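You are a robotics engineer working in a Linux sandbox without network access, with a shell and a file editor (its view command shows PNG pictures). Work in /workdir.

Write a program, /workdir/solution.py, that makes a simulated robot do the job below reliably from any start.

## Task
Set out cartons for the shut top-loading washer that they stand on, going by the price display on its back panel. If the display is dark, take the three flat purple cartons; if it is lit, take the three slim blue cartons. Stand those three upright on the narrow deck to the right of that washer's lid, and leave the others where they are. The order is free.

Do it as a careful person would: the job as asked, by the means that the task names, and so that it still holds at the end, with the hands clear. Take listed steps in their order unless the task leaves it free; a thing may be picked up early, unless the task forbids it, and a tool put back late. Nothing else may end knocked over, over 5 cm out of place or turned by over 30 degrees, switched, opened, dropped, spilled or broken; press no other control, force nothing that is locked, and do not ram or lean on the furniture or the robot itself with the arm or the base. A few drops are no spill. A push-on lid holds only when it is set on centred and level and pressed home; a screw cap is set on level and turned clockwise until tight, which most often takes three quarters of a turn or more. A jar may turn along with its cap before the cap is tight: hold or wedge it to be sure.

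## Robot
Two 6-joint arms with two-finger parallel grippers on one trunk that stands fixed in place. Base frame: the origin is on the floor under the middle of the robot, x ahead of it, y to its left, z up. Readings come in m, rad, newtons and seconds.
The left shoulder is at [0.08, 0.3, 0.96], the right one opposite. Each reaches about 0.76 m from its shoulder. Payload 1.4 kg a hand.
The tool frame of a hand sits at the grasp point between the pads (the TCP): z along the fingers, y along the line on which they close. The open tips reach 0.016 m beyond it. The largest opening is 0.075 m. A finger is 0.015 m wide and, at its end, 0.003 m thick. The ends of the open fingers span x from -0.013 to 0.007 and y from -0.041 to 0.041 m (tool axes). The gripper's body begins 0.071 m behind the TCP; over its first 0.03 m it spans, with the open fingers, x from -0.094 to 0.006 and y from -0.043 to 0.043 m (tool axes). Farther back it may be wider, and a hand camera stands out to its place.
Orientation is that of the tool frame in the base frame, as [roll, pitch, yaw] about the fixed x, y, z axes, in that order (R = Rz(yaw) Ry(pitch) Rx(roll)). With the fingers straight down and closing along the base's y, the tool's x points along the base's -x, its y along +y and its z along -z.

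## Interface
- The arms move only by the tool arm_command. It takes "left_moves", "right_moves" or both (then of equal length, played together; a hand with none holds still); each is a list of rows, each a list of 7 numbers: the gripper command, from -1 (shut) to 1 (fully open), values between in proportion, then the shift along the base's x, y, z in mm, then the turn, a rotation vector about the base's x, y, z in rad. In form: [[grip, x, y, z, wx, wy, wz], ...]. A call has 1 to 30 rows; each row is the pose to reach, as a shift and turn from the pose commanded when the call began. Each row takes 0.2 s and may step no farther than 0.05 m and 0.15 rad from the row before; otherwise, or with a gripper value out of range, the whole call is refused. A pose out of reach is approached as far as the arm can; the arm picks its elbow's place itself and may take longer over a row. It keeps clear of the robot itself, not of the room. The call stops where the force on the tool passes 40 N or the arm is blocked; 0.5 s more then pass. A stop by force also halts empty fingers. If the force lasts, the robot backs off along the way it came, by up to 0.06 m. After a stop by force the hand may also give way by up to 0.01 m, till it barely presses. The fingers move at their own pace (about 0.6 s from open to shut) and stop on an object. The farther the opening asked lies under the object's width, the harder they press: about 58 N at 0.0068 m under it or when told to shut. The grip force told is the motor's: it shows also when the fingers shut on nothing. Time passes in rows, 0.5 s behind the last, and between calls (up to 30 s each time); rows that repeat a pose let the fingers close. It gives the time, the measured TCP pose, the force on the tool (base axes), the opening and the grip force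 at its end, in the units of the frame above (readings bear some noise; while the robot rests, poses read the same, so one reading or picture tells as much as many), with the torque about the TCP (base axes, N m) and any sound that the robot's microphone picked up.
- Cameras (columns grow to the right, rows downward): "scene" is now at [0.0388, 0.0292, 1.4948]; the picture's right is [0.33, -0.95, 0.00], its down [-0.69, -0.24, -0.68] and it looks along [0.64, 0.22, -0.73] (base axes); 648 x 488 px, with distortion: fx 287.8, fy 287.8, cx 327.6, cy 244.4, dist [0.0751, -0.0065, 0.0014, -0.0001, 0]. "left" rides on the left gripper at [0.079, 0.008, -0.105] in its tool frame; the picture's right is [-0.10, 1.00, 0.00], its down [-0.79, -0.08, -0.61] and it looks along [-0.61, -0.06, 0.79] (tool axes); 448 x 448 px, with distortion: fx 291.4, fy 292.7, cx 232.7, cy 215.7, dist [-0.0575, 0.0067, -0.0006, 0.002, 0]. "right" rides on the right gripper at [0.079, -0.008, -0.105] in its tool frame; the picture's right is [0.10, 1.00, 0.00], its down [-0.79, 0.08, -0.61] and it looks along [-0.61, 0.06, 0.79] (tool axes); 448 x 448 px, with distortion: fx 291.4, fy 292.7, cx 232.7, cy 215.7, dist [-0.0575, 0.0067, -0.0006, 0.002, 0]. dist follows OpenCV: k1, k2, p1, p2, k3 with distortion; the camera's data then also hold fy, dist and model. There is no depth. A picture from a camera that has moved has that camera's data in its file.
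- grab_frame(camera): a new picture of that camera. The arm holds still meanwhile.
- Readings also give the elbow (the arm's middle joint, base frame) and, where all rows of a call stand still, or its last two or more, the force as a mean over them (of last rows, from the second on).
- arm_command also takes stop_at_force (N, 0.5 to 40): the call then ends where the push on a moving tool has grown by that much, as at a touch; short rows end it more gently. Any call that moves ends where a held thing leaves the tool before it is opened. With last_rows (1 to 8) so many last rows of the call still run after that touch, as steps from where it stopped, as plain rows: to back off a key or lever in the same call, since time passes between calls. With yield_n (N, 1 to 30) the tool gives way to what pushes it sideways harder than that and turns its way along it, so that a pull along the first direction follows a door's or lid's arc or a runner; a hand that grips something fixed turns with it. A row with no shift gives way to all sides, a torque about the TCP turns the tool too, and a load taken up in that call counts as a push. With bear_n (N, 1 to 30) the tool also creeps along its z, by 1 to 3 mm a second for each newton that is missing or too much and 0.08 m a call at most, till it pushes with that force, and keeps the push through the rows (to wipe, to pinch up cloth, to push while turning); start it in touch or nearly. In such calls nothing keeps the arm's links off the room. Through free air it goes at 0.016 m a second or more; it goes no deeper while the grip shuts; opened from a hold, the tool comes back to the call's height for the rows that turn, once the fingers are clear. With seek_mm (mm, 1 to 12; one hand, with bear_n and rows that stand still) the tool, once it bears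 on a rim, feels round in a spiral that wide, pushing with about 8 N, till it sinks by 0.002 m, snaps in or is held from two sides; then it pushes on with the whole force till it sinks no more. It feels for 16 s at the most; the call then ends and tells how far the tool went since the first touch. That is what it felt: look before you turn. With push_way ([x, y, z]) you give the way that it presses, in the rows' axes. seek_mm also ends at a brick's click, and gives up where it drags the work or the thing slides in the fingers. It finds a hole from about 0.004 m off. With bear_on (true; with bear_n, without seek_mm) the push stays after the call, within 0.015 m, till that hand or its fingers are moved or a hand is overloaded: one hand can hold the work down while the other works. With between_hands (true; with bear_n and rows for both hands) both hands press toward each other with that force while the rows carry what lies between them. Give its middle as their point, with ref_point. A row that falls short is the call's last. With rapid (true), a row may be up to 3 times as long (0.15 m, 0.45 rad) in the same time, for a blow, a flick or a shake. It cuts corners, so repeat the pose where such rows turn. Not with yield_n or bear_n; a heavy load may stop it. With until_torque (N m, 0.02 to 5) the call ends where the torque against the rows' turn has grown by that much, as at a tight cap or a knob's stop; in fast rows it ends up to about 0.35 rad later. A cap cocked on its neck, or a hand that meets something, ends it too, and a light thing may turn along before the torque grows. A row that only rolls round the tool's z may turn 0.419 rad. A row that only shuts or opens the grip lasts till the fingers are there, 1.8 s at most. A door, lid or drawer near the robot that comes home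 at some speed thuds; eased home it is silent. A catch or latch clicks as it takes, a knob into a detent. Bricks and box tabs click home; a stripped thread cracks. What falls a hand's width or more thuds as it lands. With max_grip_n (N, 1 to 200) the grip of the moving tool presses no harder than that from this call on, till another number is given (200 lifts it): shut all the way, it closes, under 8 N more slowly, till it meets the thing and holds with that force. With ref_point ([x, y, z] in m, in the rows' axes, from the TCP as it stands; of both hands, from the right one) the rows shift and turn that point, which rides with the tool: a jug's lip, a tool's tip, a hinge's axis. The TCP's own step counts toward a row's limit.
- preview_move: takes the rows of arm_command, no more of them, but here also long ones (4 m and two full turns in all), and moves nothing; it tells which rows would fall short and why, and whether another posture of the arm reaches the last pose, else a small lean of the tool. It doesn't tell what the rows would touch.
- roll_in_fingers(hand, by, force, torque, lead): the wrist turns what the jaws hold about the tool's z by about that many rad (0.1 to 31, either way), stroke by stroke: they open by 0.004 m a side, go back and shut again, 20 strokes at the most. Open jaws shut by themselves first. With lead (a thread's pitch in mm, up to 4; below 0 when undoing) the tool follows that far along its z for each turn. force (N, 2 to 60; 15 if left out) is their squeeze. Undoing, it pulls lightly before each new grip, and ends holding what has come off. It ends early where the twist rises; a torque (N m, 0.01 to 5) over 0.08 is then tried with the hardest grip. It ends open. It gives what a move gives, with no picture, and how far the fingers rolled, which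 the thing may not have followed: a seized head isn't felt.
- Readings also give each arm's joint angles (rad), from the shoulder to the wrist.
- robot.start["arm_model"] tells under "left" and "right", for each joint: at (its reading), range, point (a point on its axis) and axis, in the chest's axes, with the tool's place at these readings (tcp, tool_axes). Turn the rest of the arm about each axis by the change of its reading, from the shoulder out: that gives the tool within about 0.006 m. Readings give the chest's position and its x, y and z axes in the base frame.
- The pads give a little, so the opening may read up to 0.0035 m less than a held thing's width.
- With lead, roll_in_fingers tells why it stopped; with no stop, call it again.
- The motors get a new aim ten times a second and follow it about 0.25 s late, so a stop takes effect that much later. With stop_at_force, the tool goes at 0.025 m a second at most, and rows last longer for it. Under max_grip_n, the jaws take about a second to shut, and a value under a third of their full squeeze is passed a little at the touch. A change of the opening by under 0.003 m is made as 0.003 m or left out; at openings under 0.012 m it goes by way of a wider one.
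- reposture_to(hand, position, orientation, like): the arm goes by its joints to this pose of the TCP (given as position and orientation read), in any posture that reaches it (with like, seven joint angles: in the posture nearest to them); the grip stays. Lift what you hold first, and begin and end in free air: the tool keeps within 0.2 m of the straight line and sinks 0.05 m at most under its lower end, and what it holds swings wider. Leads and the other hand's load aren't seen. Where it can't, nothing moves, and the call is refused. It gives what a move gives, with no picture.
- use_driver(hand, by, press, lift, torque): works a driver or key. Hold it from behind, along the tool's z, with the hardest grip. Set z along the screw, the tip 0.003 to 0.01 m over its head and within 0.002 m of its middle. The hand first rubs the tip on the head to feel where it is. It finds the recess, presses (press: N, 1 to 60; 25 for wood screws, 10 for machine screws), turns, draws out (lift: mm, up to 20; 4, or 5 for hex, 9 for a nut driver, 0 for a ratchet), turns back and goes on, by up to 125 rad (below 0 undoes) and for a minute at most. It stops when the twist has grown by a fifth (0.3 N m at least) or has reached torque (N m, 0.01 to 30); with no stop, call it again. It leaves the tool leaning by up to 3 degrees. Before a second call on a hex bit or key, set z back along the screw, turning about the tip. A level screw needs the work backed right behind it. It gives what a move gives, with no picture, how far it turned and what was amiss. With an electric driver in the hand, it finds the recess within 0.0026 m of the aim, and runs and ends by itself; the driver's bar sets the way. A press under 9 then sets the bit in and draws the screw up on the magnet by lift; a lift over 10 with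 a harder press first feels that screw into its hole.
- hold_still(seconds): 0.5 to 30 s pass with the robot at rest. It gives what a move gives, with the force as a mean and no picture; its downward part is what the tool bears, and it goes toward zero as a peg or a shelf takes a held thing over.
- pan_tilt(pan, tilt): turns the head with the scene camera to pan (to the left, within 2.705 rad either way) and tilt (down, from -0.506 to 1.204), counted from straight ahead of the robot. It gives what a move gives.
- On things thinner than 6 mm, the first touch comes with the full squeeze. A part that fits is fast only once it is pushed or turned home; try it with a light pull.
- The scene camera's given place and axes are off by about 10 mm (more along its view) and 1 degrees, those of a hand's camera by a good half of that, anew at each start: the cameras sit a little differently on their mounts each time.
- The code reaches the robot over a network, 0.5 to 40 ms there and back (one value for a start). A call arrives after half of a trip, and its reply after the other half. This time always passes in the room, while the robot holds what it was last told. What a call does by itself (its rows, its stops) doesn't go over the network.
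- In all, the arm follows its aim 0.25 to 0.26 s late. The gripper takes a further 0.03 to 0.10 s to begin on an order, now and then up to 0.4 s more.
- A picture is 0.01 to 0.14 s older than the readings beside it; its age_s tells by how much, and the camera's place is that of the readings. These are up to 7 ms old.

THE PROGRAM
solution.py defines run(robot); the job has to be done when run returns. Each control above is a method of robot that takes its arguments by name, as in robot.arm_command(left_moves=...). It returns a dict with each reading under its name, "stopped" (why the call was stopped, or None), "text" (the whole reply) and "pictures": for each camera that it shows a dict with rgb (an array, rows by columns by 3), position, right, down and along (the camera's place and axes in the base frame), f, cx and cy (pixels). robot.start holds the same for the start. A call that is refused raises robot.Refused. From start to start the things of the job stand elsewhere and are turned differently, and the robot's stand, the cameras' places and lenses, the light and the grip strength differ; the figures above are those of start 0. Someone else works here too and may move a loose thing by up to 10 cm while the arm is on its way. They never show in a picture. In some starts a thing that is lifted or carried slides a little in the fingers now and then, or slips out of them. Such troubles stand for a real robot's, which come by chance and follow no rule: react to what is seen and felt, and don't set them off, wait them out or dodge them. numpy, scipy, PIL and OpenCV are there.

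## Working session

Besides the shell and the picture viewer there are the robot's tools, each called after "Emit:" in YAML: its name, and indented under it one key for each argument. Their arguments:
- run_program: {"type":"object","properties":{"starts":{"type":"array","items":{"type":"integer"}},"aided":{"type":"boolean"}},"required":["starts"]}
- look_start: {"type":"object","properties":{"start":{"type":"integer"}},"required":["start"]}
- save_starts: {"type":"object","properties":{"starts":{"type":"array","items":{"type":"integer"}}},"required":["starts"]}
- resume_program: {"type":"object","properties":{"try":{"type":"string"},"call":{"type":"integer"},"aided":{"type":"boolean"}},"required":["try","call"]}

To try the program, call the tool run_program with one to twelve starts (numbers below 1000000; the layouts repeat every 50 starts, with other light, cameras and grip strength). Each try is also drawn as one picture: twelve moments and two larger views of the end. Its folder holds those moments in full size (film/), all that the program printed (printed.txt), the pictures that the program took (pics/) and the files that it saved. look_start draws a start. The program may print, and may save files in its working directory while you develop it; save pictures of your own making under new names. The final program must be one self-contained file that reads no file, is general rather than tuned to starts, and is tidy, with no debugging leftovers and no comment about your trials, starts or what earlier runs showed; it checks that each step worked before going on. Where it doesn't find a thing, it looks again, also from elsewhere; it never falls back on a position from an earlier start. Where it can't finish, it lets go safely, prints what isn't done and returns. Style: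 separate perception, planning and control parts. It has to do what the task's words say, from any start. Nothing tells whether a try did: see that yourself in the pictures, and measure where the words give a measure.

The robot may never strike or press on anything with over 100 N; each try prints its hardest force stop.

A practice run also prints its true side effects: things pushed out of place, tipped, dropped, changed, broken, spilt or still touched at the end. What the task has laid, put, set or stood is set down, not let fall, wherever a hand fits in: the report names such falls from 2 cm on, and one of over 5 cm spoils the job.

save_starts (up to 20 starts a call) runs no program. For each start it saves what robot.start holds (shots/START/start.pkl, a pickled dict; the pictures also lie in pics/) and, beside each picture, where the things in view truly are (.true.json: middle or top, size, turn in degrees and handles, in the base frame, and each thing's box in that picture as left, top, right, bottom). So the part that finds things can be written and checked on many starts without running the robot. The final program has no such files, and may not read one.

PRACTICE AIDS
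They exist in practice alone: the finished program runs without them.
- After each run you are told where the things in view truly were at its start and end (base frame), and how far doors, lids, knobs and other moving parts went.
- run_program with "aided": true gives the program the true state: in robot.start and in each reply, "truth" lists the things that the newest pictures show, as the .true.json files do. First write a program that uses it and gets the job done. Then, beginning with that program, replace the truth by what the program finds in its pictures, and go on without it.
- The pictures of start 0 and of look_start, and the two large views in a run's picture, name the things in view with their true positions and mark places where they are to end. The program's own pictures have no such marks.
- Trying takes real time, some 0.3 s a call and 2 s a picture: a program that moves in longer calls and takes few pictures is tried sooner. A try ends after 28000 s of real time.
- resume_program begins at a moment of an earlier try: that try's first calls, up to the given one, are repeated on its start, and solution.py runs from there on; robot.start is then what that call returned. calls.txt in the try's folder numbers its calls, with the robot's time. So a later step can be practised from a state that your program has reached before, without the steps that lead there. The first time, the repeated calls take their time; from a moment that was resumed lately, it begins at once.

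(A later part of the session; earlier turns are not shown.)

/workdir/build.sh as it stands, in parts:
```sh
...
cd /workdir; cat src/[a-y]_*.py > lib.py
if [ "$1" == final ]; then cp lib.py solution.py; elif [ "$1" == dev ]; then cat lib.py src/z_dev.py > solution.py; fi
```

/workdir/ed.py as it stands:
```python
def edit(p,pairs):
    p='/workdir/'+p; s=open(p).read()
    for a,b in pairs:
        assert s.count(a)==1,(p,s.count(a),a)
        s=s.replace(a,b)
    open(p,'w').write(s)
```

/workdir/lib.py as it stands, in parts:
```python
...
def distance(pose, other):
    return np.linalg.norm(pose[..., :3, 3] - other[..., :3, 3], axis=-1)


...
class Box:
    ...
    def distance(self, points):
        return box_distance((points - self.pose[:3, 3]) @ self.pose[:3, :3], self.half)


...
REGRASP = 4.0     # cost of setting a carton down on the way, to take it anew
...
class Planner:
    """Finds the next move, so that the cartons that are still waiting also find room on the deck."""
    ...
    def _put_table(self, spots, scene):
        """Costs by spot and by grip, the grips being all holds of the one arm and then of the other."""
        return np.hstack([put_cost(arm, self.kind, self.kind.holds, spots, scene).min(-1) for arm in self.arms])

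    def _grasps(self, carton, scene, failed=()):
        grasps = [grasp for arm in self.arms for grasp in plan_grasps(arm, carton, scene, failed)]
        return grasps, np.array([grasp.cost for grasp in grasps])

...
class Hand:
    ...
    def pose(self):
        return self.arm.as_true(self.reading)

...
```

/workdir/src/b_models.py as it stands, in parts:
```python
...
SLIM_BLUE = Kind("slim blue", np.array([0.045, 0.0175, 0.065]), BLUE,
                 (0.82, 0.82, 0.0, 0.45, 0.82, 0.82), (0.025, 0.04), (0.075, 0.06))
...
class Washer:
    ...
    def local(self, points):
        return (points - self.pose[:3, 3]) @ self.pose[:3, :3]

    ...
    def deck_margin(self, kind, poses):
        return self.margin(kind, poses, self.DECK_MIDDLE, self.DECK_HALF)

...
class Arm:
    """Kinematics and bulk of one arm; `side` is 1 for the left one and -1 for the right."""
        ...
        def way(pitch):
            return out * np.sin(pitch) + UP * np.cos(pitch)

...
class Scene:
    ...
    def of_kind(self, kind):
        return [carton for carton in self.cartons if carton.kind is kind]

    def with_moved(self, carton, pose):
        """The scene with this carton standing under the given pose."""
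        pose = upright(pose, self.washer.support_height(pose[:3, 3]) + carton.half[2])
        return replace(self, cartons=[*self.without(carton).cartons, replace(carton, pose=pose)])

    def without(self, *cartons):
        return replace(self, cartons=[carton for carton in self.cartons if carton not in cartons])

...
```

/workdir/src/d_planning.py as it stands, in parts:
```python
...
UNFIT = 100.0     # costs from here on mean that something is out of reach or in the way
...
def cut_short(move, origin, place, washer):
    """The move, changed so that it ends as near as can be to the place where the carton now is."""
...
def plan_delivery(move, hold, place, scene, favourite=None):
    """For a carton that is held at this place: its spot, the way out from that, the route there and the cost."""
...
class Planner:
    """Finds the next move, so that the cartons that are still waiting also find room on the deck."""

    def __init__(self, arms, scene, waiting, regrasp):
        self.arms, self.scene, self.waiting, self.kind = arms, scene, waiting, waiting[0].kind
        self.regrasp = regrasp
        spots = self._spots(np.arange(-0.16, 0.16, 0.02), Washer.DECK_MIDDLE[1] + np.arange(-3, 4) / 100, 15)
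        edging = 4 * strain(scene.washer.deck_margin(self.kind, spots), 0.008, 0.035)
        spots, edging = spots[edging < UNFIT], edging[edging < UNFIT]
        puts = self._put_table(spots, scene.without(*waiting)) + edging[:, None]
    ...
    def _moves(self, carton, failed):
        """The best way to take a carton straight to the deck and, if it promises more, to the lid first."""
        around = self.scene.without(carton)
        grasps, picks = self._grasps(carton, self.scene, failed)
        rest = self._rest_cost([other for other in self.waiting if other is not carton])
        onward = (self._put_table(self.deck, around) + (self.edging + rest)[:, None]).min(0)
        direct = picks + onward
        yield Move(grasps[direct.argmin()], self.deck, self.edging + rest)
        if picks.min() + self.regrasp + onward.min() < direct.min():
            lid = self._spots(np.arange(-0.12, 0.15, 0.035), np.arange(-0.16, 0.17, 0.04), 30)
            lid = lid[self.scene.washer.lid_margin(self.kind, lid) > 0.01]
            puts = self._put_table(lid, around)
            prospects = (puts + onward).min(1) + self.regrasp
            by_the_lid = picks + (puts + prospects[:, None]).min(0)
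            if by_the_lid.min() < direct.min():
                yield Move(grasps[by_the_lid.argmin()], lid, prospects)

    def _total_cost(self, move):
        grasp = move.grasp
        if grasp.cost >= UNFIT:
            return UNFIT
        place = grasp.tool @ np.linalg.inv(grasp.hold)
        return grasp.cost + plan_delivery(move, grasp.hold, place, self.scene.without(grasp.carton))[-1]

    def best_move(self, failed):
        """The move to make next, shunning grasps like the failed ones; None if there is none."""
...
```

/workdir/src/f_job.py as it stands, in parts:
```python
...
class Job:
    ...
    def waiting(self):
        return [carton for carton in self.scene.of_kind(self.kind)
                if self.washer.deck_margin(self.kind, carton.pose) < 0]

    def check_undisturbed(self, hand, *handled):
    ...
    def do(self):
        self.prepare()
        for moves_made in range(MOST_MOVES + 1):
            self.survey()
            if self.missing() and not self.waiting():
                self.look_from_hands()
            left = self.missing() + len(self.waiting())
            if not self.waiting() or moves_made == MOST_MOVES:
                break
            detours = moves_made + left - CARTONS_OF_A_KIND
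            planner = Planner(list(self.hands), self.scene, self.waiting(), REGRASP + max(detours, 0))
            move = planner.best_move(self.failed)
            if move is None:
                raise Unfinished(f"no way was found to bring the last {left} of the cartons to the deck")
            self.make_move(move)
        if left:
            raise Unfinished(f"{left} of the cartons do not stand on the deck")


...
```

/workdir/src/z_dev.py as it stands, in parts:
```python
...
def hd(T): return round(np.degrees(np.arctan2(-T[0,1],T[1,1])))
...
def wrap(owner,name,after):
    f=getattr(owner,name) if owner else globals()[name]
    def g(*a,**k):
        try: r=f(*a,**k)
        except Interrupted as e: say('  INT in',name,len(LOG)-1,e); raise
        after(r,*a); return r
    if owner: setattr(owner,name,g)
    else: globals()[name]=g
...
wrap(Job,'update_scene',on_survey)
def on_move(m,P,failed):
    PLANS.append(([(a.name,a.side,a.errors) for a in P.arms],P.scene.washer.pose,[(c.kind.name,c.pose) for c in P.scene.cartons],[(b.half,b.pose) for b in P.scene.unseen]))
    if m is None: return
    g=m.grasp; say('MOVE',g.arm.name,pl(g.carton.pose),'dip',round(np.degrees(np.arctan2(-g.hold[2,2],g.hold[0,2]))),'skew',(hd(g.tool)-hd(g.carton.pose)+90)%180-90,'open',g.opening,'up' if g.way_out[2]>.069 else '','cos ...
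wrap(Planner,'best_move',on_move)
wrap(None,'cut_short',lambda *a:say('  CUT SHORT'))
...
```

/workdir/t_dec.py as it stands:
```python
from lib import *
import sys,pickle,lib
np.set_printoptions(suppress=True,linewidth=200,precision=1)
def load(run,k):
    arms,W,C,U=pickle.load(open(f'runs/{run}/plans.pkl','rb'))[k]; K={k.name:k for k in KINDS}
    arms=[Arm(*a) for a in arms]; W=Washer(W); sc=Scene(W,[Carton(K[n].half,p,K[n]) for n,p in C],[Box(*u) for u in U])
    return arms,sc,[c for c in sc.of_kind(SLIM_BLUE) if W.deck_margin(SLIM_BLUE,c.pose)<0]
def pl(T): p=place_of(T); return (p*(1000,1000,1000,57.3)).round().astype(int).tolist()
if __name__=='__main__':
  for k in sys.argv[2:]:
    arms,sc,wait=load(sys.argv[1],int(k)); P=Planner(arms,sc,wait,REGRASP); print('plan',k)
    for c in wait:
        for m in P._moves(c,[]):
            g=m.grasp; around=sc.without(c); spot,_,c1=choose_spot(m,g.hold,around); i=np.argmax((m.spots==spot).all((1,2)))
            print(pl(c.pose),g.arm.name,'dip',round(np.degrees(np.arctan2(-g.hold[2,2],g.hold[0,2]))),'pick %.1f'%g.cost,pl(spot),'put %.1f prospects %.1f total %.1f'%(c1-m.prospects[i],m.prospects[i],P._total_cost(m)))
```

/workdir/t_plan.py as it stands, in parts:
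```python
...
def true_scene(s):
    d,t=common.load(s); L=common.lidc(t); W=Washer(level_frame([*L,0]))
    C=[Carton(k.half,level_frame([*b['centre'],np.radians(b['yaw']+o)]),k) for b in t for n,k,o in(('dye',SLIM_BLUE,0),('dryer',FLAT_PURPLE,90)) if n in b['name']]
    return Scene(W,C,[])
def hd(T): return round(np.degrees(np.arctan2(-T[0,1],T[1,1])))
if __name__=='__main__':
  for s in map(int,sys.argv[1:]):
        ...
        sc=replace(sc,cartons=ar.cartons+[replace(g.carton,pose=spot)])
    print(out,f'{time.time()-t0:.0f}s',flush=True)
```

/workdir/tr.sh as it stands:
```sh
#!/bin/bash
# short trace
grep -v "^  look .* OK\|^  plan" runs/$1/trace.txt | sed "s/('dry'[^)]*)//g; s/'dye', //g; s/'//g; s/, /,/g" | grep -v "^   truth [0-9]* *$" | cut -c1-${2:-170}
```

Emit:
run_program:
  starts: [39,15,17,19,20,24,26,27,29,30,31,33]
  aided: true

```text
start 39: the program ran to its end; ended at 274 s after 155 calls; force stops 0; side effects: none; picture: runs/015_start39/film.png
truly, at the start (base frame, m): dye catcher box middle [0.558, -0.001, 0.984], turned 117.0 degrees; washer five deck top [0.605, -0.12, 0.908], turned -90.0 degrees; dye catcher box middle [0.559, 0.122, 0.984], turned -28.0 degrees; dye catcher box middle [0.483, 0.25, 0.984], turned 153.0 degrees; washer six lid middle [0.608, -0.501, 0.915], turned to -0.0 degrees (shut 0.0, open 99.0); washer five lid middle [0.608, 0.157, 0.915], turned to -0.0 degrees (shut 0.0, open 99.0); dryer sheet box middle [0.711, 0.28, 0.932], turned -90.0 degrees
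truly, at the end (base frame, m): dye catcher box middle [0.57, -0.126, 0.973], turned 167.0 degrees; dye catcher box middle [0.705, -0.121, 0.973], turned 15.0 degrees; dye catcher box middle [0.452, -0.122, 0.973], turned 90.0 degrees; washer six lid middle [0.608, -0.501, 0.915], turned to -0.0 degrees (shut 0.0, open 99.0)
truly, parts that move: washer six lid turns from 0 (shut) to 99 (open) degrees: -0 at the start, -0 to -0 on the way, -0 at the end; washer five lid turns from 0 (shut) to 99 (open) degrees: -0 at the start, -0 to -0 on the way, -0 at the end; washer five gentle button slides from 0 (shut) to 2 (open) mm: -0 at the start, -0 to -0 on the way, -0 at the end; washer five hot button slides from 0 (shut) to 2 (open) mm: -0 at the start, -0 to -0 on the way, -0 at the end; washer five rinse button slides from 0 (shut) to 2 (open) mm: -0 at the start, -0 to -0 on the way, -0 at the end; washer five warm button slides from 0 (shut) to 2 (open) mm: -0 at the start, -0 to -0 on the way, -0 at the end; washer five heavy button slides from 0 (shut) to 2 (open) mm: -0 at the start, -0 to -0 on the way, -0 at the end; washer five cold button slides from 0 (shut) to 2 (open) mm: -0 at the start, -0 to -0 on the way, -0 at the end
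The display is lit: the slim blue cartons are wanted.
Done: the three cartons stand on the deck.

start 15: the program ran to its end; ended at 270 s after 153 calls; force stops 0; side effects: none; picture: runs/015_start15/film.png
truly, at the start (base frame, m): dye catcher box middle [0.494, -0.07, 0.984], turned -13.0 degrees; washer five deck top [0.555, -0.22, 0.908], turned -90.0 degrees; dye catcher box middle [0.512, 0.039, 0.984], turned -44.0 degrees; dye catcher box middle [0.418, 0.225, 0.984], turned -160.0 degrees; washer five lid middle [0.558, 0.057, 0.915], turned to -0.0 degrees (shut 0.0, open 99.0); washer six lid middle [0.558, -0.601, 0.915], turned to -0.0 degrees (shut 0.0, open 99.0); dryer sheet box middle [0.674, 0.18, 0.932], turned -90.0 degrees; dryer sheet box middle [0.674, 0.07, 0.932], turned -90.0 degrees
truly, at the end (base frame, m): dye catcher box middle [0.656, -0.229, 0.973], turned 0.0 degrees; washer five deck top [0.555, -0.22, 0.908], turned -90.0 degrees; dye catcher box middle [0.519, -0.226, 0.973], turned -15.0 degrees; dye catcher box middle [0.401, -0.223, 0.973], turned 89.0 degrees; washer six lid middle [0.558, -0.601, 0.915], turned to -0.0 degrees (shut 0.0, open 99.0)
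truly, parts that move: washer five lid turns from 0 (shut) to 99 (open) degrees: -0 at the start, -0 to -0 on the way, -0 at the end; washer six lid turns from 0 (shut) to 99 (open) degrees: -0 at the start, -0 to -0 on the way, -0 at the end; washer five warm button slides from 0 (shut) to 2 (open) mm: -0 at the start, -0 to -0 on the way, -0 at the end; washer five rinse button slides from 0 (shut) to 2 (open) mm: -0 at the start, -0 to -0 on the way, -0 at the end; washer five cold button slides from 0 (shut) to 2 (open) mm: -0 at the start, -0 to -0 on the way, -0 at the end; washer five heavy button slides from 0 (shut) to 2 (open) mm: -0 at the start, -0 to -0 on the way, -0 at the end; washer five hot button slides from 0 (shut) to 2 (open) mm: -0 at the start, -0 to -0 on the way, -0 at the end; washer five gentle button slides from 0 (shut) to 2 (open) mm: -0 at the start, -0 to -0 on the way, -0 at the end
The display is lit: the slim blue cartons are wanted.
Setting the carton down on the way: it has slid in the fingers.
Done: the three cartons stand on the deck.

start 17: the program ran to its end; ended at 160 s after 88 calls; force stops 0; side effects: none; picture: runs/015_start17/film.png
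truly, at the start (base frame, m): dye catcher box middle [0.442, 0.098, 0.984], turned -113.0 degrees; washer five deck top [0.555, -0.02, 0.908], turned -90.0 degrees; dye catcher box middle [0.53, 0.172, 0.984], turned 59.0 degrees; dye catcher box middle [0.524, 0.394, 0.984], turned -179.0 degrees; washer five lid middle [0.558, 0.257, 0.915], turned to -0.0 degrees (shut 0.0, open 99.0); washer six lid middle [0.558, -0.401, 0.915], turned to -0.0 degrees (shut 0.0, open 99.0); dryer sheet box middle [0.63, 0.343, 0.932], turned -90.0 degrees; dryer sheet box middle [0.63, 0.233, 0.932], turned -90.0 degrees; dryer sheet box middle [0.63, 0.123, 0.932], turned -90.0 degrees
truly, at the end (base frame, m): dye catcher box middle [0.506, -0.004, 0.973], turned -136.0 degrees; dye catcher box middle [0.53, 0.172, 0.984], turned 59.0 degrees; dye catcher box middle [0.403, -0.022, 0.973], turned 89.0 degrees; washer six lid middle [0.558, -0.401, 0.915], turned to -0.0 degrees (shut 0.0, open 99.0); dryer sheet box middle [0.63, 0.343, 0.932], turned -90.0 degrees; washer five lid middle [0.558, 0.257, 0.915], turned to -0.0 degrees (shut 0.0, open 99.0)
truly, parts that move: washer five lid turns from 0 (shut) to 99 (open) degrees: -0 at the start, -0 to -0 on the way, -0 at the end; washer six lid turns from 0 (shut) to 99 (open) degrees: -0 at the start, -0 to -0 on the way, -0 at the end; washer five start button slides from 0 (shut) to 2 (open) mm: -0 at the start, -0 to -0 on the way, -0 at the end; washer five heavy button slides from 0 (shut) to 2 (open) mm: -0 at the start, -0 to -0 on the way, -0 at the end; washer five cold button slides from 0 (shut) to 2 (open) mm: -0 at the start, -0 to -0 on the way, -0 at the end; washer five rinse button slides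 from 0 (shut) to 2 (open) mm: -0 at the start, -0 to -0 on the way, -0 at the end; washer five warm button slides from 0 (shut) to 2 (open) mm: -0 at the start, -0 to -0 on the way, -0 at the end; washer five gentle button slides from 0 (shut) to 2 (open) mm: -0 at the start, -0 to -0 on the way, -0 at the end
The display is lit: the slim blue cartons are wanted.
Setting the carton down on the way: it has slid in the fingers.
Not done: no way was found to bring the last 1 of the cartons to the deck.

start 19: the program ran to its end; ended at 215 s after 120 calls; force stops 0; side effects: none; picture: runs/015_start19/film.png
truly, at the start (base frame, m): dye catcher box middle [0.467, -0.04, 0.984], turned -125.0 degrees; washer five deck top [0.605, -0.17, 0.908], turned -90.0 degrees; dye catcher box middle [0.57, 0.004, 0.984], turned 138.0 degrees; dye catcher box middle [0.52, 0.187, 0.984], turned 52.0 degrees; washer five lid middle [0.608, 0.107, 0.915], turned to -0.0 degrees (shut 0.0, open 99.0); dryer sheet box middle [0.68, 0.195, 0.932], turned -90.0 degrees; washer six lid middle [0.608, -0.551, 0.915], turned to -0.0 degrees (shut 0.0, open 99.0); dryer sheet box middle [0.68, 0.085, 0.932], turned -90.0 degrees
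truly, at the end (base frame, m): dye catcher box middle [0.706, -0.171, 0.973], turned -180.0 degrees; washer five deck top [0.605, -0.17, 0.908], turned -90.0 degrees; dye catcher box middle [0.451, -0.173, 0.973], turned 105.0 degrees; dye catcher box middle [0.593, -0.173, 0.973], turned 59.0 degrees; washer six lid middle [0.608, -0.551, 0.915], turned to -0.0 degrees (shut 0.0, open 99.0)
truly, parts that move: washer five lid turns from 0 (shut) to 99 (open) degrees: -0 at the start, -0 to -0 on the way, -0 at the end; washer six lid turns from 0 (shut) to 99 (open) degrees: -0 at the start, -0 to -0 on the way, -0 at the end; washer five gentle button slides from 0 (shut) to 2 (open) mm: -0 at the start, -0 to -0 on the way, -0 at the end; washer five rinse button slides from 0 (shut) to 2 (open) mm: -0 at the start, -0 to -0 on the way, -0 at the end; washer five heavy button slides from 0 (shut) to 2 (open) mm: -0 at the start, -0 to -0 on the way, -0 at the end; washer five hot button slides from 0 (shut) to 2 (open) mm: -0 at the start, -0 to -0 on the way, -0 at the end; washer five warm button slides from 0 (shut) to 2 (open) mm: -0 at the start, -0 to -0 on the way, -0 at the end; washer five cold button slides from 0 (shut) to 2 (open) mm: -0 at the start, -0 to -0 on the way, -0 at the end
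The display is lit: the slim blue cartons are wanted.
Done: the three cartons stand on the deck.

start 20: the program ran to its end; ended at 265 s after 152 calls; force stops 0; side effects: none; picture: runs/015_start20/film.png
truly, at the start (base frame, m): dye catcher box middle [0.476, -0.049, 0.984], turned 84.0 degrees; washer five deck top [0.605, -0.17, 0.908], turned -90.0 degrees; dye catcher box middle [0.543, -0.045, 0.984], turned -82.0 degrees; dye catcher box middle [0.593, 0.272, 0.984], turned 143.0 degrees; washer five lid middle [0.608, 0.107, 0.915], turned to -0.0 degrees (shut 0.0, open 99.0); washer six lid middle [0.608, -0.551, 0.915], turned to -0.0 degrees (shut 0.0, open 99.0); dryer sheet box middle [0.715, 0.23, 0.932], turned -90.0 degrees; dryer sheet box middle [0.715, 0.12, 0.932], turned -90.0 degrees
truly, at the end (base frame, m): dye catcher box middle [0.726, -0.175, 0.973], turned 0.0 degrees; washer five deck top [0.605, -0.17, 0.908], turned -90.0 degrees; dye catcher box middle [0.586, -0.168, 0.973], turned -165.0 degrees; dye catcher box middle [0.473, -0.173, 0.973], turned 135.0 degrees; washer six lid middle [0.608, -0.551, 0.915], turned to -0.0 degrees (shut 0.0, open 99.0)
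truly, parts that move: washer five lid turns from 0 (shut) to 99 (open) degrees: -0 at the start, -0 to -0 on the way, -0 at the end; washer six lid turns from 0 (shut) to 99 (open) degrees: -0 at the start, -0 to -0 on the way, -0 at the end; washer four start button slides from 0 (shut) to 2 (open) mm: -0 at the start, -0 to -0 on the way, -0 at the end; washer four heavy button slides from 0 (shut) to 2 (open) mm: -0 at the start, -0 to -0 on the way, -0 at the end; washer four cold button slides from 0 (shut) to 2 (open) mm: -0 at the start, -0 to -0 on the way, -0 at the end; washer four rinse button slides from 0 (shut) to 2 (open) mm: -0 at the start, -0 to -0 on the way, -0 at the end; washer four warm button slides from 0 (shut) to 2 (open) mm: -0 at the start, -0 to -0 on the way, -0 at the end; washer four gentle button slides from 0 (shut) to 2 (open) mm: -0 at the start, -0 to -0 on the way, -0 at the end
The display is lit: the slim blue cartons are wanted.
Done: the three cartons stand on the deck.

start 24: the program ran to its end; ended at 244 s after 145 calls; force stops 0; side effects: none; picture: runs/015_start24/film.png
truly, at the start (base frame, m): dye catcher box middle [0.607, 0.039, 0.984], turned 55.0 degrees; washer five deck top [0.655, -0.12, 0.908], turned -90.0 degrees; dye catcher box middle [0.694, 0.074, 0.984], turned 112.0 degrees; dye catcher box middle [0.563, 0.218, 0.984], turned 54.0 degrees; washer five lid middle [0.658, 0.157, 0.915], turned to -0.0 degrees (shut 0.0, open 99.0); washer six lid middle [0.658, -0.501, 0.915], turned to -0.0 degrees (shut 0.0, open 99.0)
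truly, at the end (base frame, m): dye catcher box middle [0.757, -0.117, 0.973], turned 15.0 degrees; dye catcher box middle [0.497, -0.12, 0.973], turned 88.0 degrees; dye catcher box middle [0.627, -0.117, 0.973], turned -4.0 degrees; washer six lid middle [0.658, -0.501, 0.915], turned to -0.0 degrees (shut 0.0, open 99.0)
truly, parts that move: washer five lid turns from 0 (shut) to 99 (open) degrees: -0 at the start, -0 to -0 on the way, -0 at the end; washer six lid turns from 0 (shut) to 99 (open) degrees: -0 at the start, -0 to -0 on the way, -0 at the end; washer five heavy button slides from 0 (shut) to 2 (open) mm: -0 at the start, -0 to -0 on the way, -0 at the end; washer five start button slides from 0 (shut) to 2 (open) mm: -0 at the start, -0 to -0 on the way, -0 at the end; washer five cold button slides from 0 (shut) to 2 (open) mm: -0 at the start, -0 to -0 on the way, -0 at the end; washer five rinse button slides from 0 (shut) to 2 (open) mm: -0 at the start, -0 to -0 on the way, -0 at the end; washer five warm button slides from 0 (shut) to 2 (open) mm: -0 at the start, -0 to -0 on the way, -0 at the end; washer five gentle button slides from 0 (shut) to 2 (open) mm: -0 at the start, -0 to -0 on the way, -0 at the end
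The display is lit: the slim blue cartons are wanted.
Setting the carton down on the way: it has slid in the fingers.
Done: the three cartons stand on the deck.

start 26: the program ran to its end; ended at 200 s after 112 calls; force stops 0; side effects: none; picture: runs/015_start26/film.png
truly, at the start (base frame, m): dye catcher box middle [0.554, -0.018, 0.984], turned 10.0 degrees; washer five deck top [0.605, -0.12, 0.908], turned -90.0 degrees; dye catcher box middle [0.505, 0.09, 0.984], turned -30.0 degrees; dye catcher box middle [0.61, 0.114, 0.984], turned -115.0 degrees; washer five lid middle [0.608, 0.157, 0.915], turned to -0.0 degrees (shut 0.0, open 99.0); washer six lid middle [0.608, -0.501, 0.915], turned to -0.0 degrees (shut 0.0, open 99.0); dryer sheet box middle [0.728, 0.28, 0.932], turned -90.0 degrees; dryer sheet box middle [0.728, 0.17, 0.932], turned -90.0 degrees
truly, at the end (base frame, m): dye catcher box middle [0.705, -0.122, 0.973], turned 15.0 degrees; washer five deck top [0.605, -0.12, 0.908], turned -90.0 degrees; dye catcher box middle [0.588, -0.12, 0.973], turned -44.0 degrees; dye catcher box middle [0.468, -0.134, 0.973], turned 179.0 degrees; washer six lid middle [0.608, -0.501, 0.915], turned to -0.0 degrees (shut 0.0, open 99.0)
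truly, parts that move: washer five lid turns from 0 (shut) to 99 (open) degrees: -0 at the start, -0 to -0 on the way, -0 at the end; washer six lid turns from 0 (shut) to 99 (open) degrees: -0 at the start, -0 to -0 on the way, -0 at the end; washer five start button slides from 0 (shut) to 2 (open) mm: -0 at the start, -0 to -0 on the way, -0 at the end; washer five heavy button slides from 0 (shut) to 2 (open) mm: -0 at the start, -0 to -0 on the way, -0 at the end; washer five cold button slides from 0 (shut) to 2 (open) mm: -0 at the start, -0 to -0 on the way, -0 at the end; washer five rinse button slides from 0 (shut) to 2 (open) mm: -0 at the start, -0 to -0 on the way, -0 at the end; washer five gentle button slides from 0 (shut) to 2 (open) mm: -0 at the start, -0 to -0 on the way, -0 at the end; washer five hot button slides from 0 (shut) to 2 (open) mm: -0 at the start, -0 to -0 on the way, -0 at the end
The display is lit: the slim blue cartons are wanted.
Done: the three cartons stand on the deck.

start 27: the program ran to its end; ended at 216 s after 122 calls; force stops 0; side effects: none; picture: runs/015_start27/film.png
truly, at the start (base frame, m): dye catcher box middle [0.47, 0.055, 0.984], turned -172.0 degrees; washer five deck top [0.605, -0.12, 0.908], turned -90.0 degrees; dye catcher box middle [0.59, 0.035, 0.984], turned 157.0 degrees; dye catcher box middle [0.529, 0.299, 0.984], turned -154.0 degrees; washer five lid middle [0.608, 0.157, 0.915], turned to -0.0 degrees (shut 0.0, open 99.0); washer six lid middle [0.608, -0.501, 0.915], turned to -0.0 degrees (shut 0.0, open 99.0); dryer sheet box middle [0.713, 0.28, 0.932], turned -90.0 degrees; dryer sheet box middle [0.713, 0.17, 0.932], turned -90.0 degrees
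truly, at the end (base frame, m): dye catcher box middle [0.707, -0.12, 0.973], turned -165.0 degrees; dye catcher box middle [0.57, -0.124, 0.973], turned 150.0 degrees; dye catcher box middle [0.449, -0.12, 0.973], turned 91.0 degrees; washer six lid middle [0.608, -0.501, 0.915], turned to -0.0 degrees (shut 0.0, open 99.0)
truly, parts that move: washer five lid turns from 0 (shut) to 99 (open) degrees: -0 at the start, -0 to -0 on the way, -0 at the end; washer six lid turns from 0 (shut) to 99 (open) degrees: -0 at the start, -0 to -0 on the way, -0 at the end; washer five gentle button slides from 0 (shut) to 2 (open) mm: -0 at the start, -0 to -0 on the way, -0 at the end; washer five rinse button slides from 0 (shut) to 2 (open) mm: -0 at the start, -0 to -0 on the way, -0 at the end; washer five heavy button slides from 0 (shut) to 2 (open) mm: -0 at the start, -0 to -0 on the way, -0 at the end; washer five hot button slides from 0 (shut) to 2 (open) mm: -0 at the start, -0 to -0 on the way, -0 at the end; washer five warm button slides from 0 (shut) to 2 (open) mm: -0 at the start, -0 to -0 on the way, -0 at the end; washer five cold button slides from 0 (shut) to 2 (open) mm: -0 at the start, -0 to -0 on the way, -0 at the end
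The display is lit: the slim blue cartons are wanted.
Done: the three cartons stand on the deck.

start 29: the program ran to its end; ended at 211 s after 122 calls; force stops 0; side effects: none; picture: runs/015_start29/film.png
truly, at the start (base frame, m): dye catcher box middle [0.596, 0.006, 0.984], turned 54.0 degrees; washer five deck top [0.655, -0.12, 0.908], turned -90.0 degrees; dye catcher box middle [0.606, 0.121, 0.984], turned 177.0 degrees; dye catcher box middle [0.601, 0.211, 0.984], turned -153.0 degrees; washer five lid middle [0.658, 0.157, 0.915], turned to -0.0 degrees (shut 0.0, open 99.0); washer six lid middle [0.658, -0.501, 0.915], turned to -0.0 degrees (shut 0.0, open 99.0); dryer sheet box middle [0.73, 0.243, 0.932], turned -90.0 degrees
truly, at the end (base frame, m): dye catcher box middle [0.739, -0.119, 0.973], turned 16.0 degrees; washer five deck top [0.655, -0.12, 0.908], turned -90.0 degrees; dye catcher box middle [0.596, -0.125, 0.973], turned 164.0 degrees; dye catcher box middle [0.5, -0.12, 0.973], turned 105.0 degrees; washer six lid middle [0.658, -0.501, 0.915], turned to -0.0 degrees (shut 0.0, open 99.0)
truly, parts that move: washer five lid turns from 0 (shut) to 99 (open) degrees: -0 at the start, -0 to -0 on the way, -0 at the end; washer six lid turns from 0 (shut) to 99 (open) degrees: -0 at the start, -0 to -0 on the way, -0 at the end; washer five start button slides from 0 (shut) to 2 (open) mm: -0 at the start, -0 to -0 on the way, -0 at the end; washer five heavy button slides from 0 (shut) to 2 (open) mm: -0 at the start, -0 to -0 on the way, -0 at the end; washer five cold button slides from 0 (shut) to 2 (open) mm: -0 at the start, -0 to -0 on the way, -0 at the end; washer five rinse button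 slides from 0 (shut) to 2 (open) mm: -0 at the start, -0 to -0 on the way, -0 at the end; washer five warm button slides from 0 (shut) to 2 (open) mm: -0 at the start, -0 to -0 on the way, -0 at the end; washer five gentle button slides from 0 (shut) to 2 (open) mm: -0 at the start, -0 to -0 on the way, -0 at the end
The display is lit: the slim blue cartons are wanted.
Done: the three cartons stand on the deck.

start 30: the program ran to its end; ended at 209 s after 117 calls; force stops 0; side effects: none; picture: runs/015_start30/film.png
truly, at the start (base frame, m): dye catcher box middle [0.54, -0.124, 0.984], turned 0.0 degrees; washer five deck top [0.655, -0.22, 0.908], turned -90.0 degrees; dye catcher box middle [0.571, -0.031, 0.984], turned -20.0 degrees; dye catcher box middle [0.559, 0.146, 0.984], turned -167.0 degrees; washer five lid middle [0.658, 0.057, 0.915], turned to -0.0 degrees (shut 0.0, open 99.0)
truly, at the end (base frame, m): dye catcher box middle [0.777, -0.231, 0.973], turned 0.0 degrees; dye catcher box middle [0.655, -0.22, 0.973], turned 0.0 degrees; dye catcher box middle [0.536, -0.209, 0.973], turned -179.0 degrees; washer six lid middle [0.658, -0.601, 0.915], turned to -0.0 degrees (shut 0.0, open 99.0)
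truly, parts that move: washer five lid turns from 0 (shut) to 99 (open) degrees: -0 at the start, -0 to -0 on the way, -0 at the end; washer six lid turns from 0 (shut) to 99 (open) degrees: -0 at the start, -0 to -0 on the way, -0 at the end; washer five gentle button slides from 0 (shut) to 2 (open) mm: -0 at the start, -0 to -0 on the way, -0 at the end; washer five rinse button slides from 0 (shut) to 2 (open) mm: -0 at the start, -0 to -0 on the way, -0 at the end; washer five hot button slides from 0 (shut) to 2 (open) mm: -0 at the start, -0 to -0 on the way, -0 at the end; washer five heavy button slides from 0 (shut) to 2 (open) mm: -0 at the start, -0 to -0 on the way, -0 at the end; washer five cold button slides from 0 (shut) to 2 (open) mm: -0 at the start, -0 to -0 on the way, -0 at the end; washer five warm button slides from 0 (shut) to 2 (open) mm: -0 at the start, -0 to -0 on the way, -0 at the end
The display is lit: the slim blue cartons are wanted.
Done: the three cartons stand on the deck.

start 31: the program ran to its end; ended at 221 s after 122 calls; force stops 0; side effects: none; picture: runs/015_start31/film.png
truly, at the start (base frame, m): dye catcher box middle [0.498, 0.115, 0.984], turned -51.0 degrees; washer five deck top [0.605, -0.07, 0.908], turned -90.0 degrees; dye catcher box middle [0.584, 0.265, 0.984], turned -64.0 degrees; dye catcher box middle [0.477, 0.315, 0.984], turned -43.0 degrees; washer five lid middle [0.608, 0.207, 0.915], turned to -0.0 degrees (shut 0.0, open 99.0); washer six lid middle [0.608, -0.451, 0.915], turned to -0.0 degrees (shut 0.0, open 99.0); dryer sheet box middle [0.68, 0.261, 0.932], turned -90.0 degrees; dryer sheet box middle [0.68, 0.151, 0.932], turned -90.0 degrees; dryer sheet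 box middle [0.68, 0.371, 0.932], turned -90.0 degrees
truly, at the end (base frame, m): dye catcher box middle [0.548, -0.075, 0.973], turned -15.0 degrees; dye catcher box middle [0.449, -0.068, 0.973], turned -76.0 degrees; dye catcher box middle [0.687, -0.071, 0.973], turned -15.0 degrees; washer six lid middle [0.608, -0.451, 0.915], turned to -0.0 degrees (shut 0.0, open 99.0)
truly, parts that move: washer five lid turns from 0 (shut) to 99 (open) degrees: -0 at the start, -0 to -0 on the way, -0 at the end; washer six lid turns from 0 (shut) to 99 (open) degrees: -0 at the start, -0 to -0 on the way, -0 at the end; washer five gentle button slides from 0 (shut) to 2 (open) mm: -0 at the start, -0 to -0 on the way, -0 at the end; washer five hot button slides from 0 (shut) to 2 (open) mm: -0 at the start, -0 to -0 on the way, -0 at the end; washer five rinse button slides from 0 (shut) to 2 (open) mm: -0 at the start, -0 to -0 on the way, -0 at the end; washer five warm button slides from 0 (shut) to 2 (open) mm: -0 at the start, -0 to -0 on the way, -0 at the end; washer five heavy button slides from 0 (shut) to 2 (open) mm: -0 at the start, -0 to -0 on the way, -0 at the end; washer five cold button slides from 0 (shut) to 2 (open) mm: -0 at the start, -0 to -0 on the way, -0 at the end
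The display is lit: the slim blue cartons are wanted.
Done: the three cartons stand on the deck.

start 33: the program ran to its end; ended at 261 s after 149 calls; force stops 0; side effects: none; picture: runs/015_start33/film.png
truly, at the start (base frame, m): dye catcher box middle [0.655, -0.041, 0.984], turned 118.0 degrees; washer five deck top [0.605, -0.17, 0.908], turned -90.0 degrees; dye catcher box middle [0.564, 0.065, 0.984], turned -44.0 degrees; dye catcher box middle [0.528, 0.169, 0.984], turned 159.0 degrees; washer five lid middle [0.608, 0.107, 0.915], turned to -0.0 degrees (shut 0.0, open 99.0); washer six lid middle [0.608, -0.551, 0.915], turned to -0.0 degrees (shut 0.0, open 99.0)
truly, at the end (base frame, m): dye catcher box middle [0.587, -0.165, 0.973], turned 121.0 degrees; dye catcher box middle [0.468, -0.171, 0.973], turned -46.0 degrees; dye catcher box middle [0.705, -0.182, 0.973], turned 180.0 degrees; washer six lid middle [0.608, -0.551, 0.915], turned to -0.0 degrees (shut 0.0, open 99.0)
truly, parts that move: washer five lid turns from 0 (shut) to 99 (open) degrees: -0 at the start, -0 to -0 on the way, -0 at the end; washer six lid turns from 0 (shut) to 99 (open) degrees: -0 at the start, -0 to -0 on the way, -0 at the end; washer five gentle button slides from 0 (shut) to 2 (open) mm: -0 at the start, -0 to -0 on the way, -0 at the end; washer five rinse button slides from 0 (shut) to 2 (open) mm: -0 at the start, -0 to -0 on the way, -0 at the end; washer five hot button slides from 0 (shut) to 2 (open) mm: -0 at the start, -0 to -0 on the way, -0 at the end; washer five heavy button slides from 0 (shut) to 2 (open) mm: -0 at the start, -0 to -0 on the way, -0 at the end; washer five warm button slides from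 0 (shut) to 2 (open) mm: -0 at the start, -0 to -0 on the way, -0 at the end; washer five cold button slides from 0 (shut) to 2 (open) mm: -0 at the start, -0 to -0 on the way, -0 at the end
The display is lit: the slim blue cartons are wanted.
Done: the three cartons stand on the deck.
```

```bash
cd /workdir && export OMP_NUM_THREADS=1 && ./tr.sh 015_start17 | grep "survey\|MOVE\|CUT"; python t_dec.py 015_start17 1 2; cat > t_d2.py <<'E'
from t_dec import *
arms,sc,wait=load(sys.argv[1],int(sys.argv[2])); P=Planner(arms,sc,wait,REGRASP)
for c in wait:
    g,picks=P._grasps(c,sc); T=P._put_table(P.deck,sc.without(c))+P.edging[:,None]; n=len(g)//2
    print(pl(c.pose)); 
    for a in(0,1): print(arms[a].name,'pick',picks[a*n:a*n+n].round().astype(int),'\n   put',T.min(0)[a*n:a*n+n].round().astype(int))
    print('kept',len(P.deck),'max put',P.puts.min(1).max(), 'best',pl(P.deck[T.min(1).argmin()]))
E
python t_d2.py 015_start17 2
```

```text
survey 5 [[441,98,984]-114,[529,171,984]60,[525,394,984]-180] 6 margins []
survey 12 [[441,98,984]-114,[529,171,984]60,[525,394,984]-180] 6 margins []
MOVE right [441,98,984]-114 dip 20 skew 0 open 0.075  cost 0.1 to deck
  CUT SHORT
survey 44 [[506,-4,973]-138,[530,172,984]61,[525,394,984]-180] 6 margins [1]
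MOVE left [525,394,984]-180 dip 30 skew 0 open 0.075  cost 0.0 to deck
survey 88 [[402,-23,973]89,[505,-4,973]-137,[530,172,984]61] 6 margins [12,1]
plan 1
[542, 175, 984, 61] right dip 15 pick 2.1 [690, -17, 973, 30] put 0.3 prospects 3.3 total 10.0
[537, 397, 984, -180] left dip 30 pick 0.0 [410, -17, 973, -90] put 0.1 prospects 5.5 total 9.6
plan 2
[542, 175, 984, 61] right dip 15 pick 2.7 [690, -17, 973, 30] put 0.3 prospects 0.9 total 454.6
[542, 175, 984, 61]
left pick [   5    5    5    7    9   12  793 1190 1509 1531 1428 1073  395  237    9    8  262  254] 
   put [  10    8    8    9  315  581  952 1626 2189 2258 2154 1787 1203  927  610  417  485  627]
right pick [   3    3    3   13  522  891 1270 1889 2465 2893 2448 2047 1694 1344  825  647  571  621] 
   put [   1    1    1    2    5  313  503 1191 1705 2031 1822 1406  879  603  383  406  316  333]
kept 400 max put 1209.9497202397881 best [690, -17, 973, 30]
```

View /workdir/runs/015_start17/film.png

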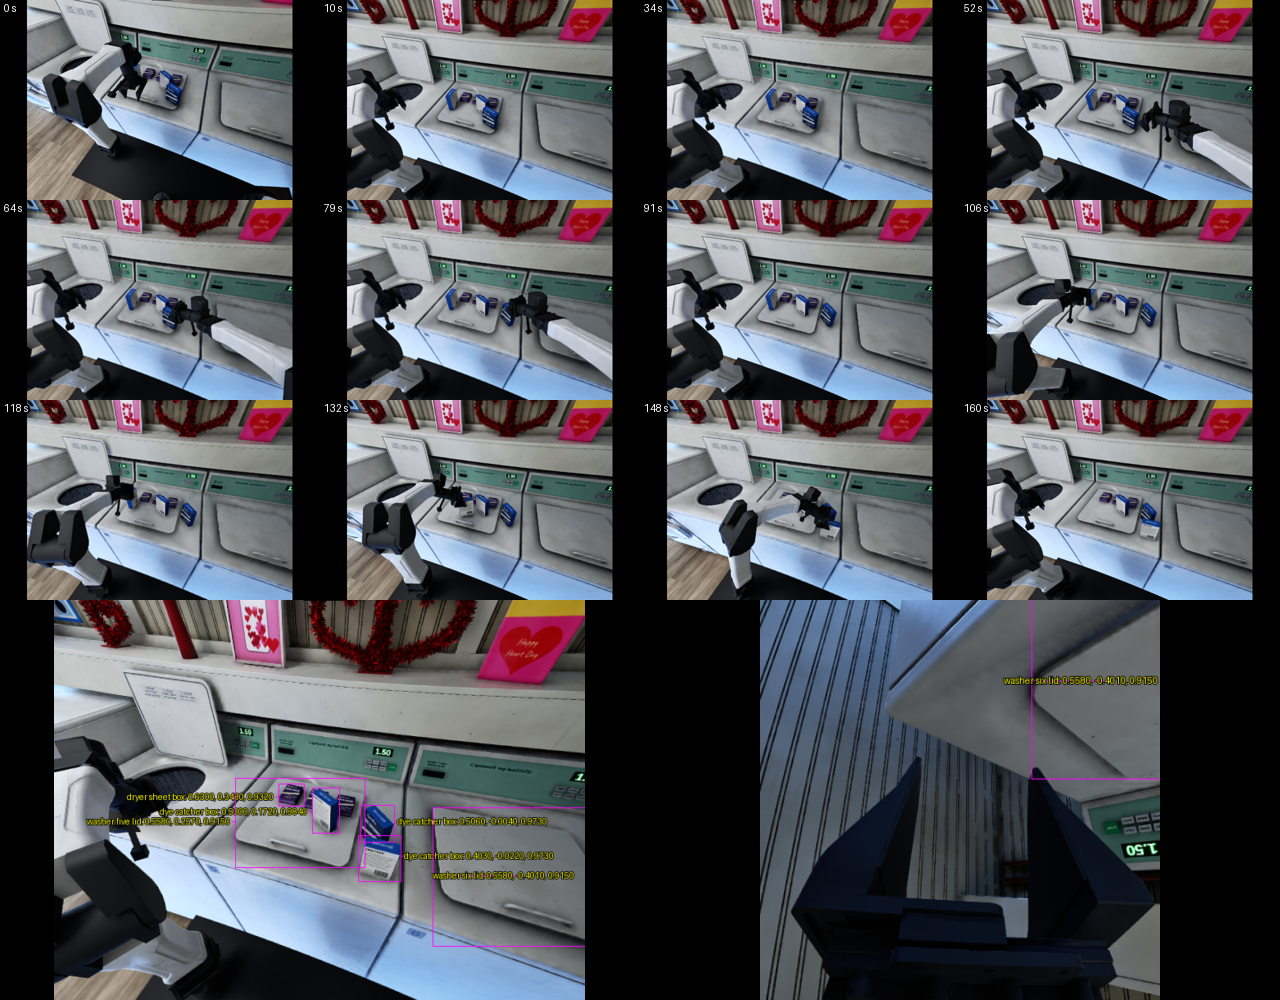

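```bash
cd /workdir && export OMP_NUM_THREADS=1 && python - <<'E'
from ed import edit
edit('src/b_models.py',[('''    def with_moved(self, carton, pose):''','''    def waiting(self, kind):
        """The cartons of this kind that do not stand wholly on the deck."""
        return [carton for carton in self.of_kind(kind) if self.washer.deck_margin(kind, carton.pose) < 0.003]

    def with_moved(self, carton, pose):''')])
s=open('src/d_planning.py').read()
a=s.index('    def _total_cost')
s=s[:a]+'''    def options(self, cartons, failed=()):
        """The feasible moves of these cartons, the best first, each with the scene that it leads to.

        Grasps like the failed ones are shunned.
        """
        found = []
        for _ in range(3):
            moves = [move for carton in cartons for move in self._moves(carton, failed) if move.grasp.cost < UNFIT]
            for move in moves:
                grasp = move.grasp
                place = grasp.tool @ np.linalg.inv(grasp.hold)
                spot, _, _, cost = plan_delivery(move, grasp.hold, place, self.scene.without(grasp.carton))
                if cost < UNFIT:
                    found.append((grasp.cost + cost, move, self.scene.with_moved(grasp.carton, spot)))
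            if found:
                break
            failed = [*failed, *(move.grasp for move in moves)]
        return [option[1:] for option in sorted(found, key=lambda option: option[0])]


def next_move(arms, scene, kind, regrasp, failed):
    """The best move after which the job can go on; None if there is none.

    If no waiting carton can be moved, one that is on the deck already makes way.
    """
    def can_go_on(after):
        rest = after.waiting(kind)
        return not rest or Planner(arms, after, rest, regrasp).options(rest)

    waiting = scene.waiting(kind)
    options = Planner(arms, scene, waiting, regrasp).options(waiting, failed)
    if options:
        return next((move for move, after in options if can_go_on(after)), options[0][0])
    for carton in scene.without(*waiting).of_kind(kind):
        for move, after in Planner(arms, scene, [*waiting, carton], regrasp).options([carton], failed):
            if can_go_on(after):
                return move
    return None


'''
open('src/d_planning.py','w').write(s)
edit('src/d_planning.py',[('''    """Finds the next move, so that the cartons that are still waiting also find room on the deck."""''',
'''    """Finds moves that leave room on the deck for the cartons that are still waiting."""'''),
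('''        onward = (self._put_table(self.deck, around)''','''        if carton not in self.scene.waiting(self.kind):  # it is to make way, not to stay where it is
            rest = rest + UNFIT * (distance(self.deck, carton.pose) < 0.05)
        onward = (self._put_table(self.deck, around)''')])
edit('src/f_job.py',[('''        return [carton for carton in self.scene.of_kind(self.kind)
                if self.washer.deck_margin(self.kind, carton.pose) < 0]
''','''        return self.scene.waiting(self.kind)
'''),
('''            planner = Planner(list(self.hands), self.scene, self.waiting(), REGRASP + max(detours, 0))
            move = planner.best_move(self.failed)
''','''            move = next_move(list(self.hands), self.scene, self.kind, REGRASP + max(detours, 0), self.failed)
''')])
edit('src/z_dev.py',[("def on_move(m,P,failed):\n","def on_move(m,arms,scene,*a):\n    import types; P=types.SimpleNamespace(arms=arms,scene=scene)\n"),("wrap(Planner,'best_move',on_move)","wrap(None,'next_move',on_move)")])
E
./build.sh dev; cat > t_sim.py <<'E'
# offline job simulation; with noise: random cut-short events
from t_plan import *
from t_dec import load
def play(arms,sc,rng=None,p=0):
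    out='';t0=time.time()
    for k in range(10):
        wait=sc.waiting(SLIM_BLUE)
        if not wait: return 'OK '+out+f' {time.time()-t0:.0f}s'
        m=next_move(arms,sc,SLIM_BLUE,REGRASP+max(0,k+len(wait)-3),[])
        if m is None: return 'JAM '+out+str([(1000*sc.washer.local(c.pose[:3,3])[:2]+(0,277)).round().astype(int).tolist()+[hd(c.pose)] for c in sc.of_kind(SLIM_BLUE)])
        g=m.grasp; ar=sc.without(g.carton); o=g.tool@np.linalg.inv(g.hold); spot,way,r,cc=plan_delivery(m,g.hold,o,ar); tag='' if g.carton in wait else 'R'
        if rng is not None and k<4 and rng.random()<p:
            pl=r[int(rng.uniform(.3,.95)*len(r))]@np.linalg.inv(g.hold); spot,way,r,c2=plan_delivery(cut_short(m,o,pl,sc.washer),g.hold,pl,ar); tag+='*' if c2<UNFIT else '*BLOCKED'
        out+=f'|{tag}{g.arm.name[0]}{(1000*sc.washer.local(spot[:3,3])[:2]+(0,277)).round().astype(int).tolist()}{hd(spot)} c{g.cost+cc:.0f}'.replace(', ',',')
        sc=sc.with_moved(g.carton,spot)
    return 'LOOP '+out
if __name__=='__main__':
    for a in sys.argv[1:]:
        if ':' in a: arms,sc,_=load(a.split(':')[0],int(a.split(':')[1])); print(a,play(arms,sc),flush=True)
        else: print(a,play([Arm('left',1),Arm('right',-1)],true_scene(int(a)%50),np.random.default_rng(int(a)),.5),flush=True)
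E
python t_sim.py 015_start17:1 & python t_sim.py 015_start17:2; wait
(python t_sim.py $(seq 0 2 49) > w/a.txt 2>&1 &  python t_sim.py $(seq 1 2 49) > w/b.txt 2>&1; wait)
```

```text
015_start17:2 OK |r[-20,0]45 c13|r[120,0]45 c24 9s
015_start17:1 OK |r[100,0]0 c3|r[-40,-10]0 c4|l[-160,0]-90 c6 17s
Still running in the background as job /tmp/bash_jobs.1000/cd069031c536 (pid 6386).
```

```bash
cd /workdir && cat w/a.txt w/b.txt | awk '{print $2}' | sort | uniq -c; cat w/a.txt w/b.txt | grep -v "^[0-9]* OK" ; cat w/a.txt w/b.txt | grep "|R\|BLOCK\|c[2-9][0-9]" | cut -c1-220
```

```text
     50 OK
30 OK |*r[20,35]0 c5|*r[-101,-27]-7 c10|l[-85,397]30 c17|l[-85,397]30 c15|l[-85,397]30 c16|l[-85,397]30 c17|Rr[120,20]-15 c25|r[20,0]-45 c10 45s
47 OK |l[-120,-10]0 c16|l[120,0]-15 c21|*l[-75,163]-74 c11|l[0,0]-75 c4 20s
```

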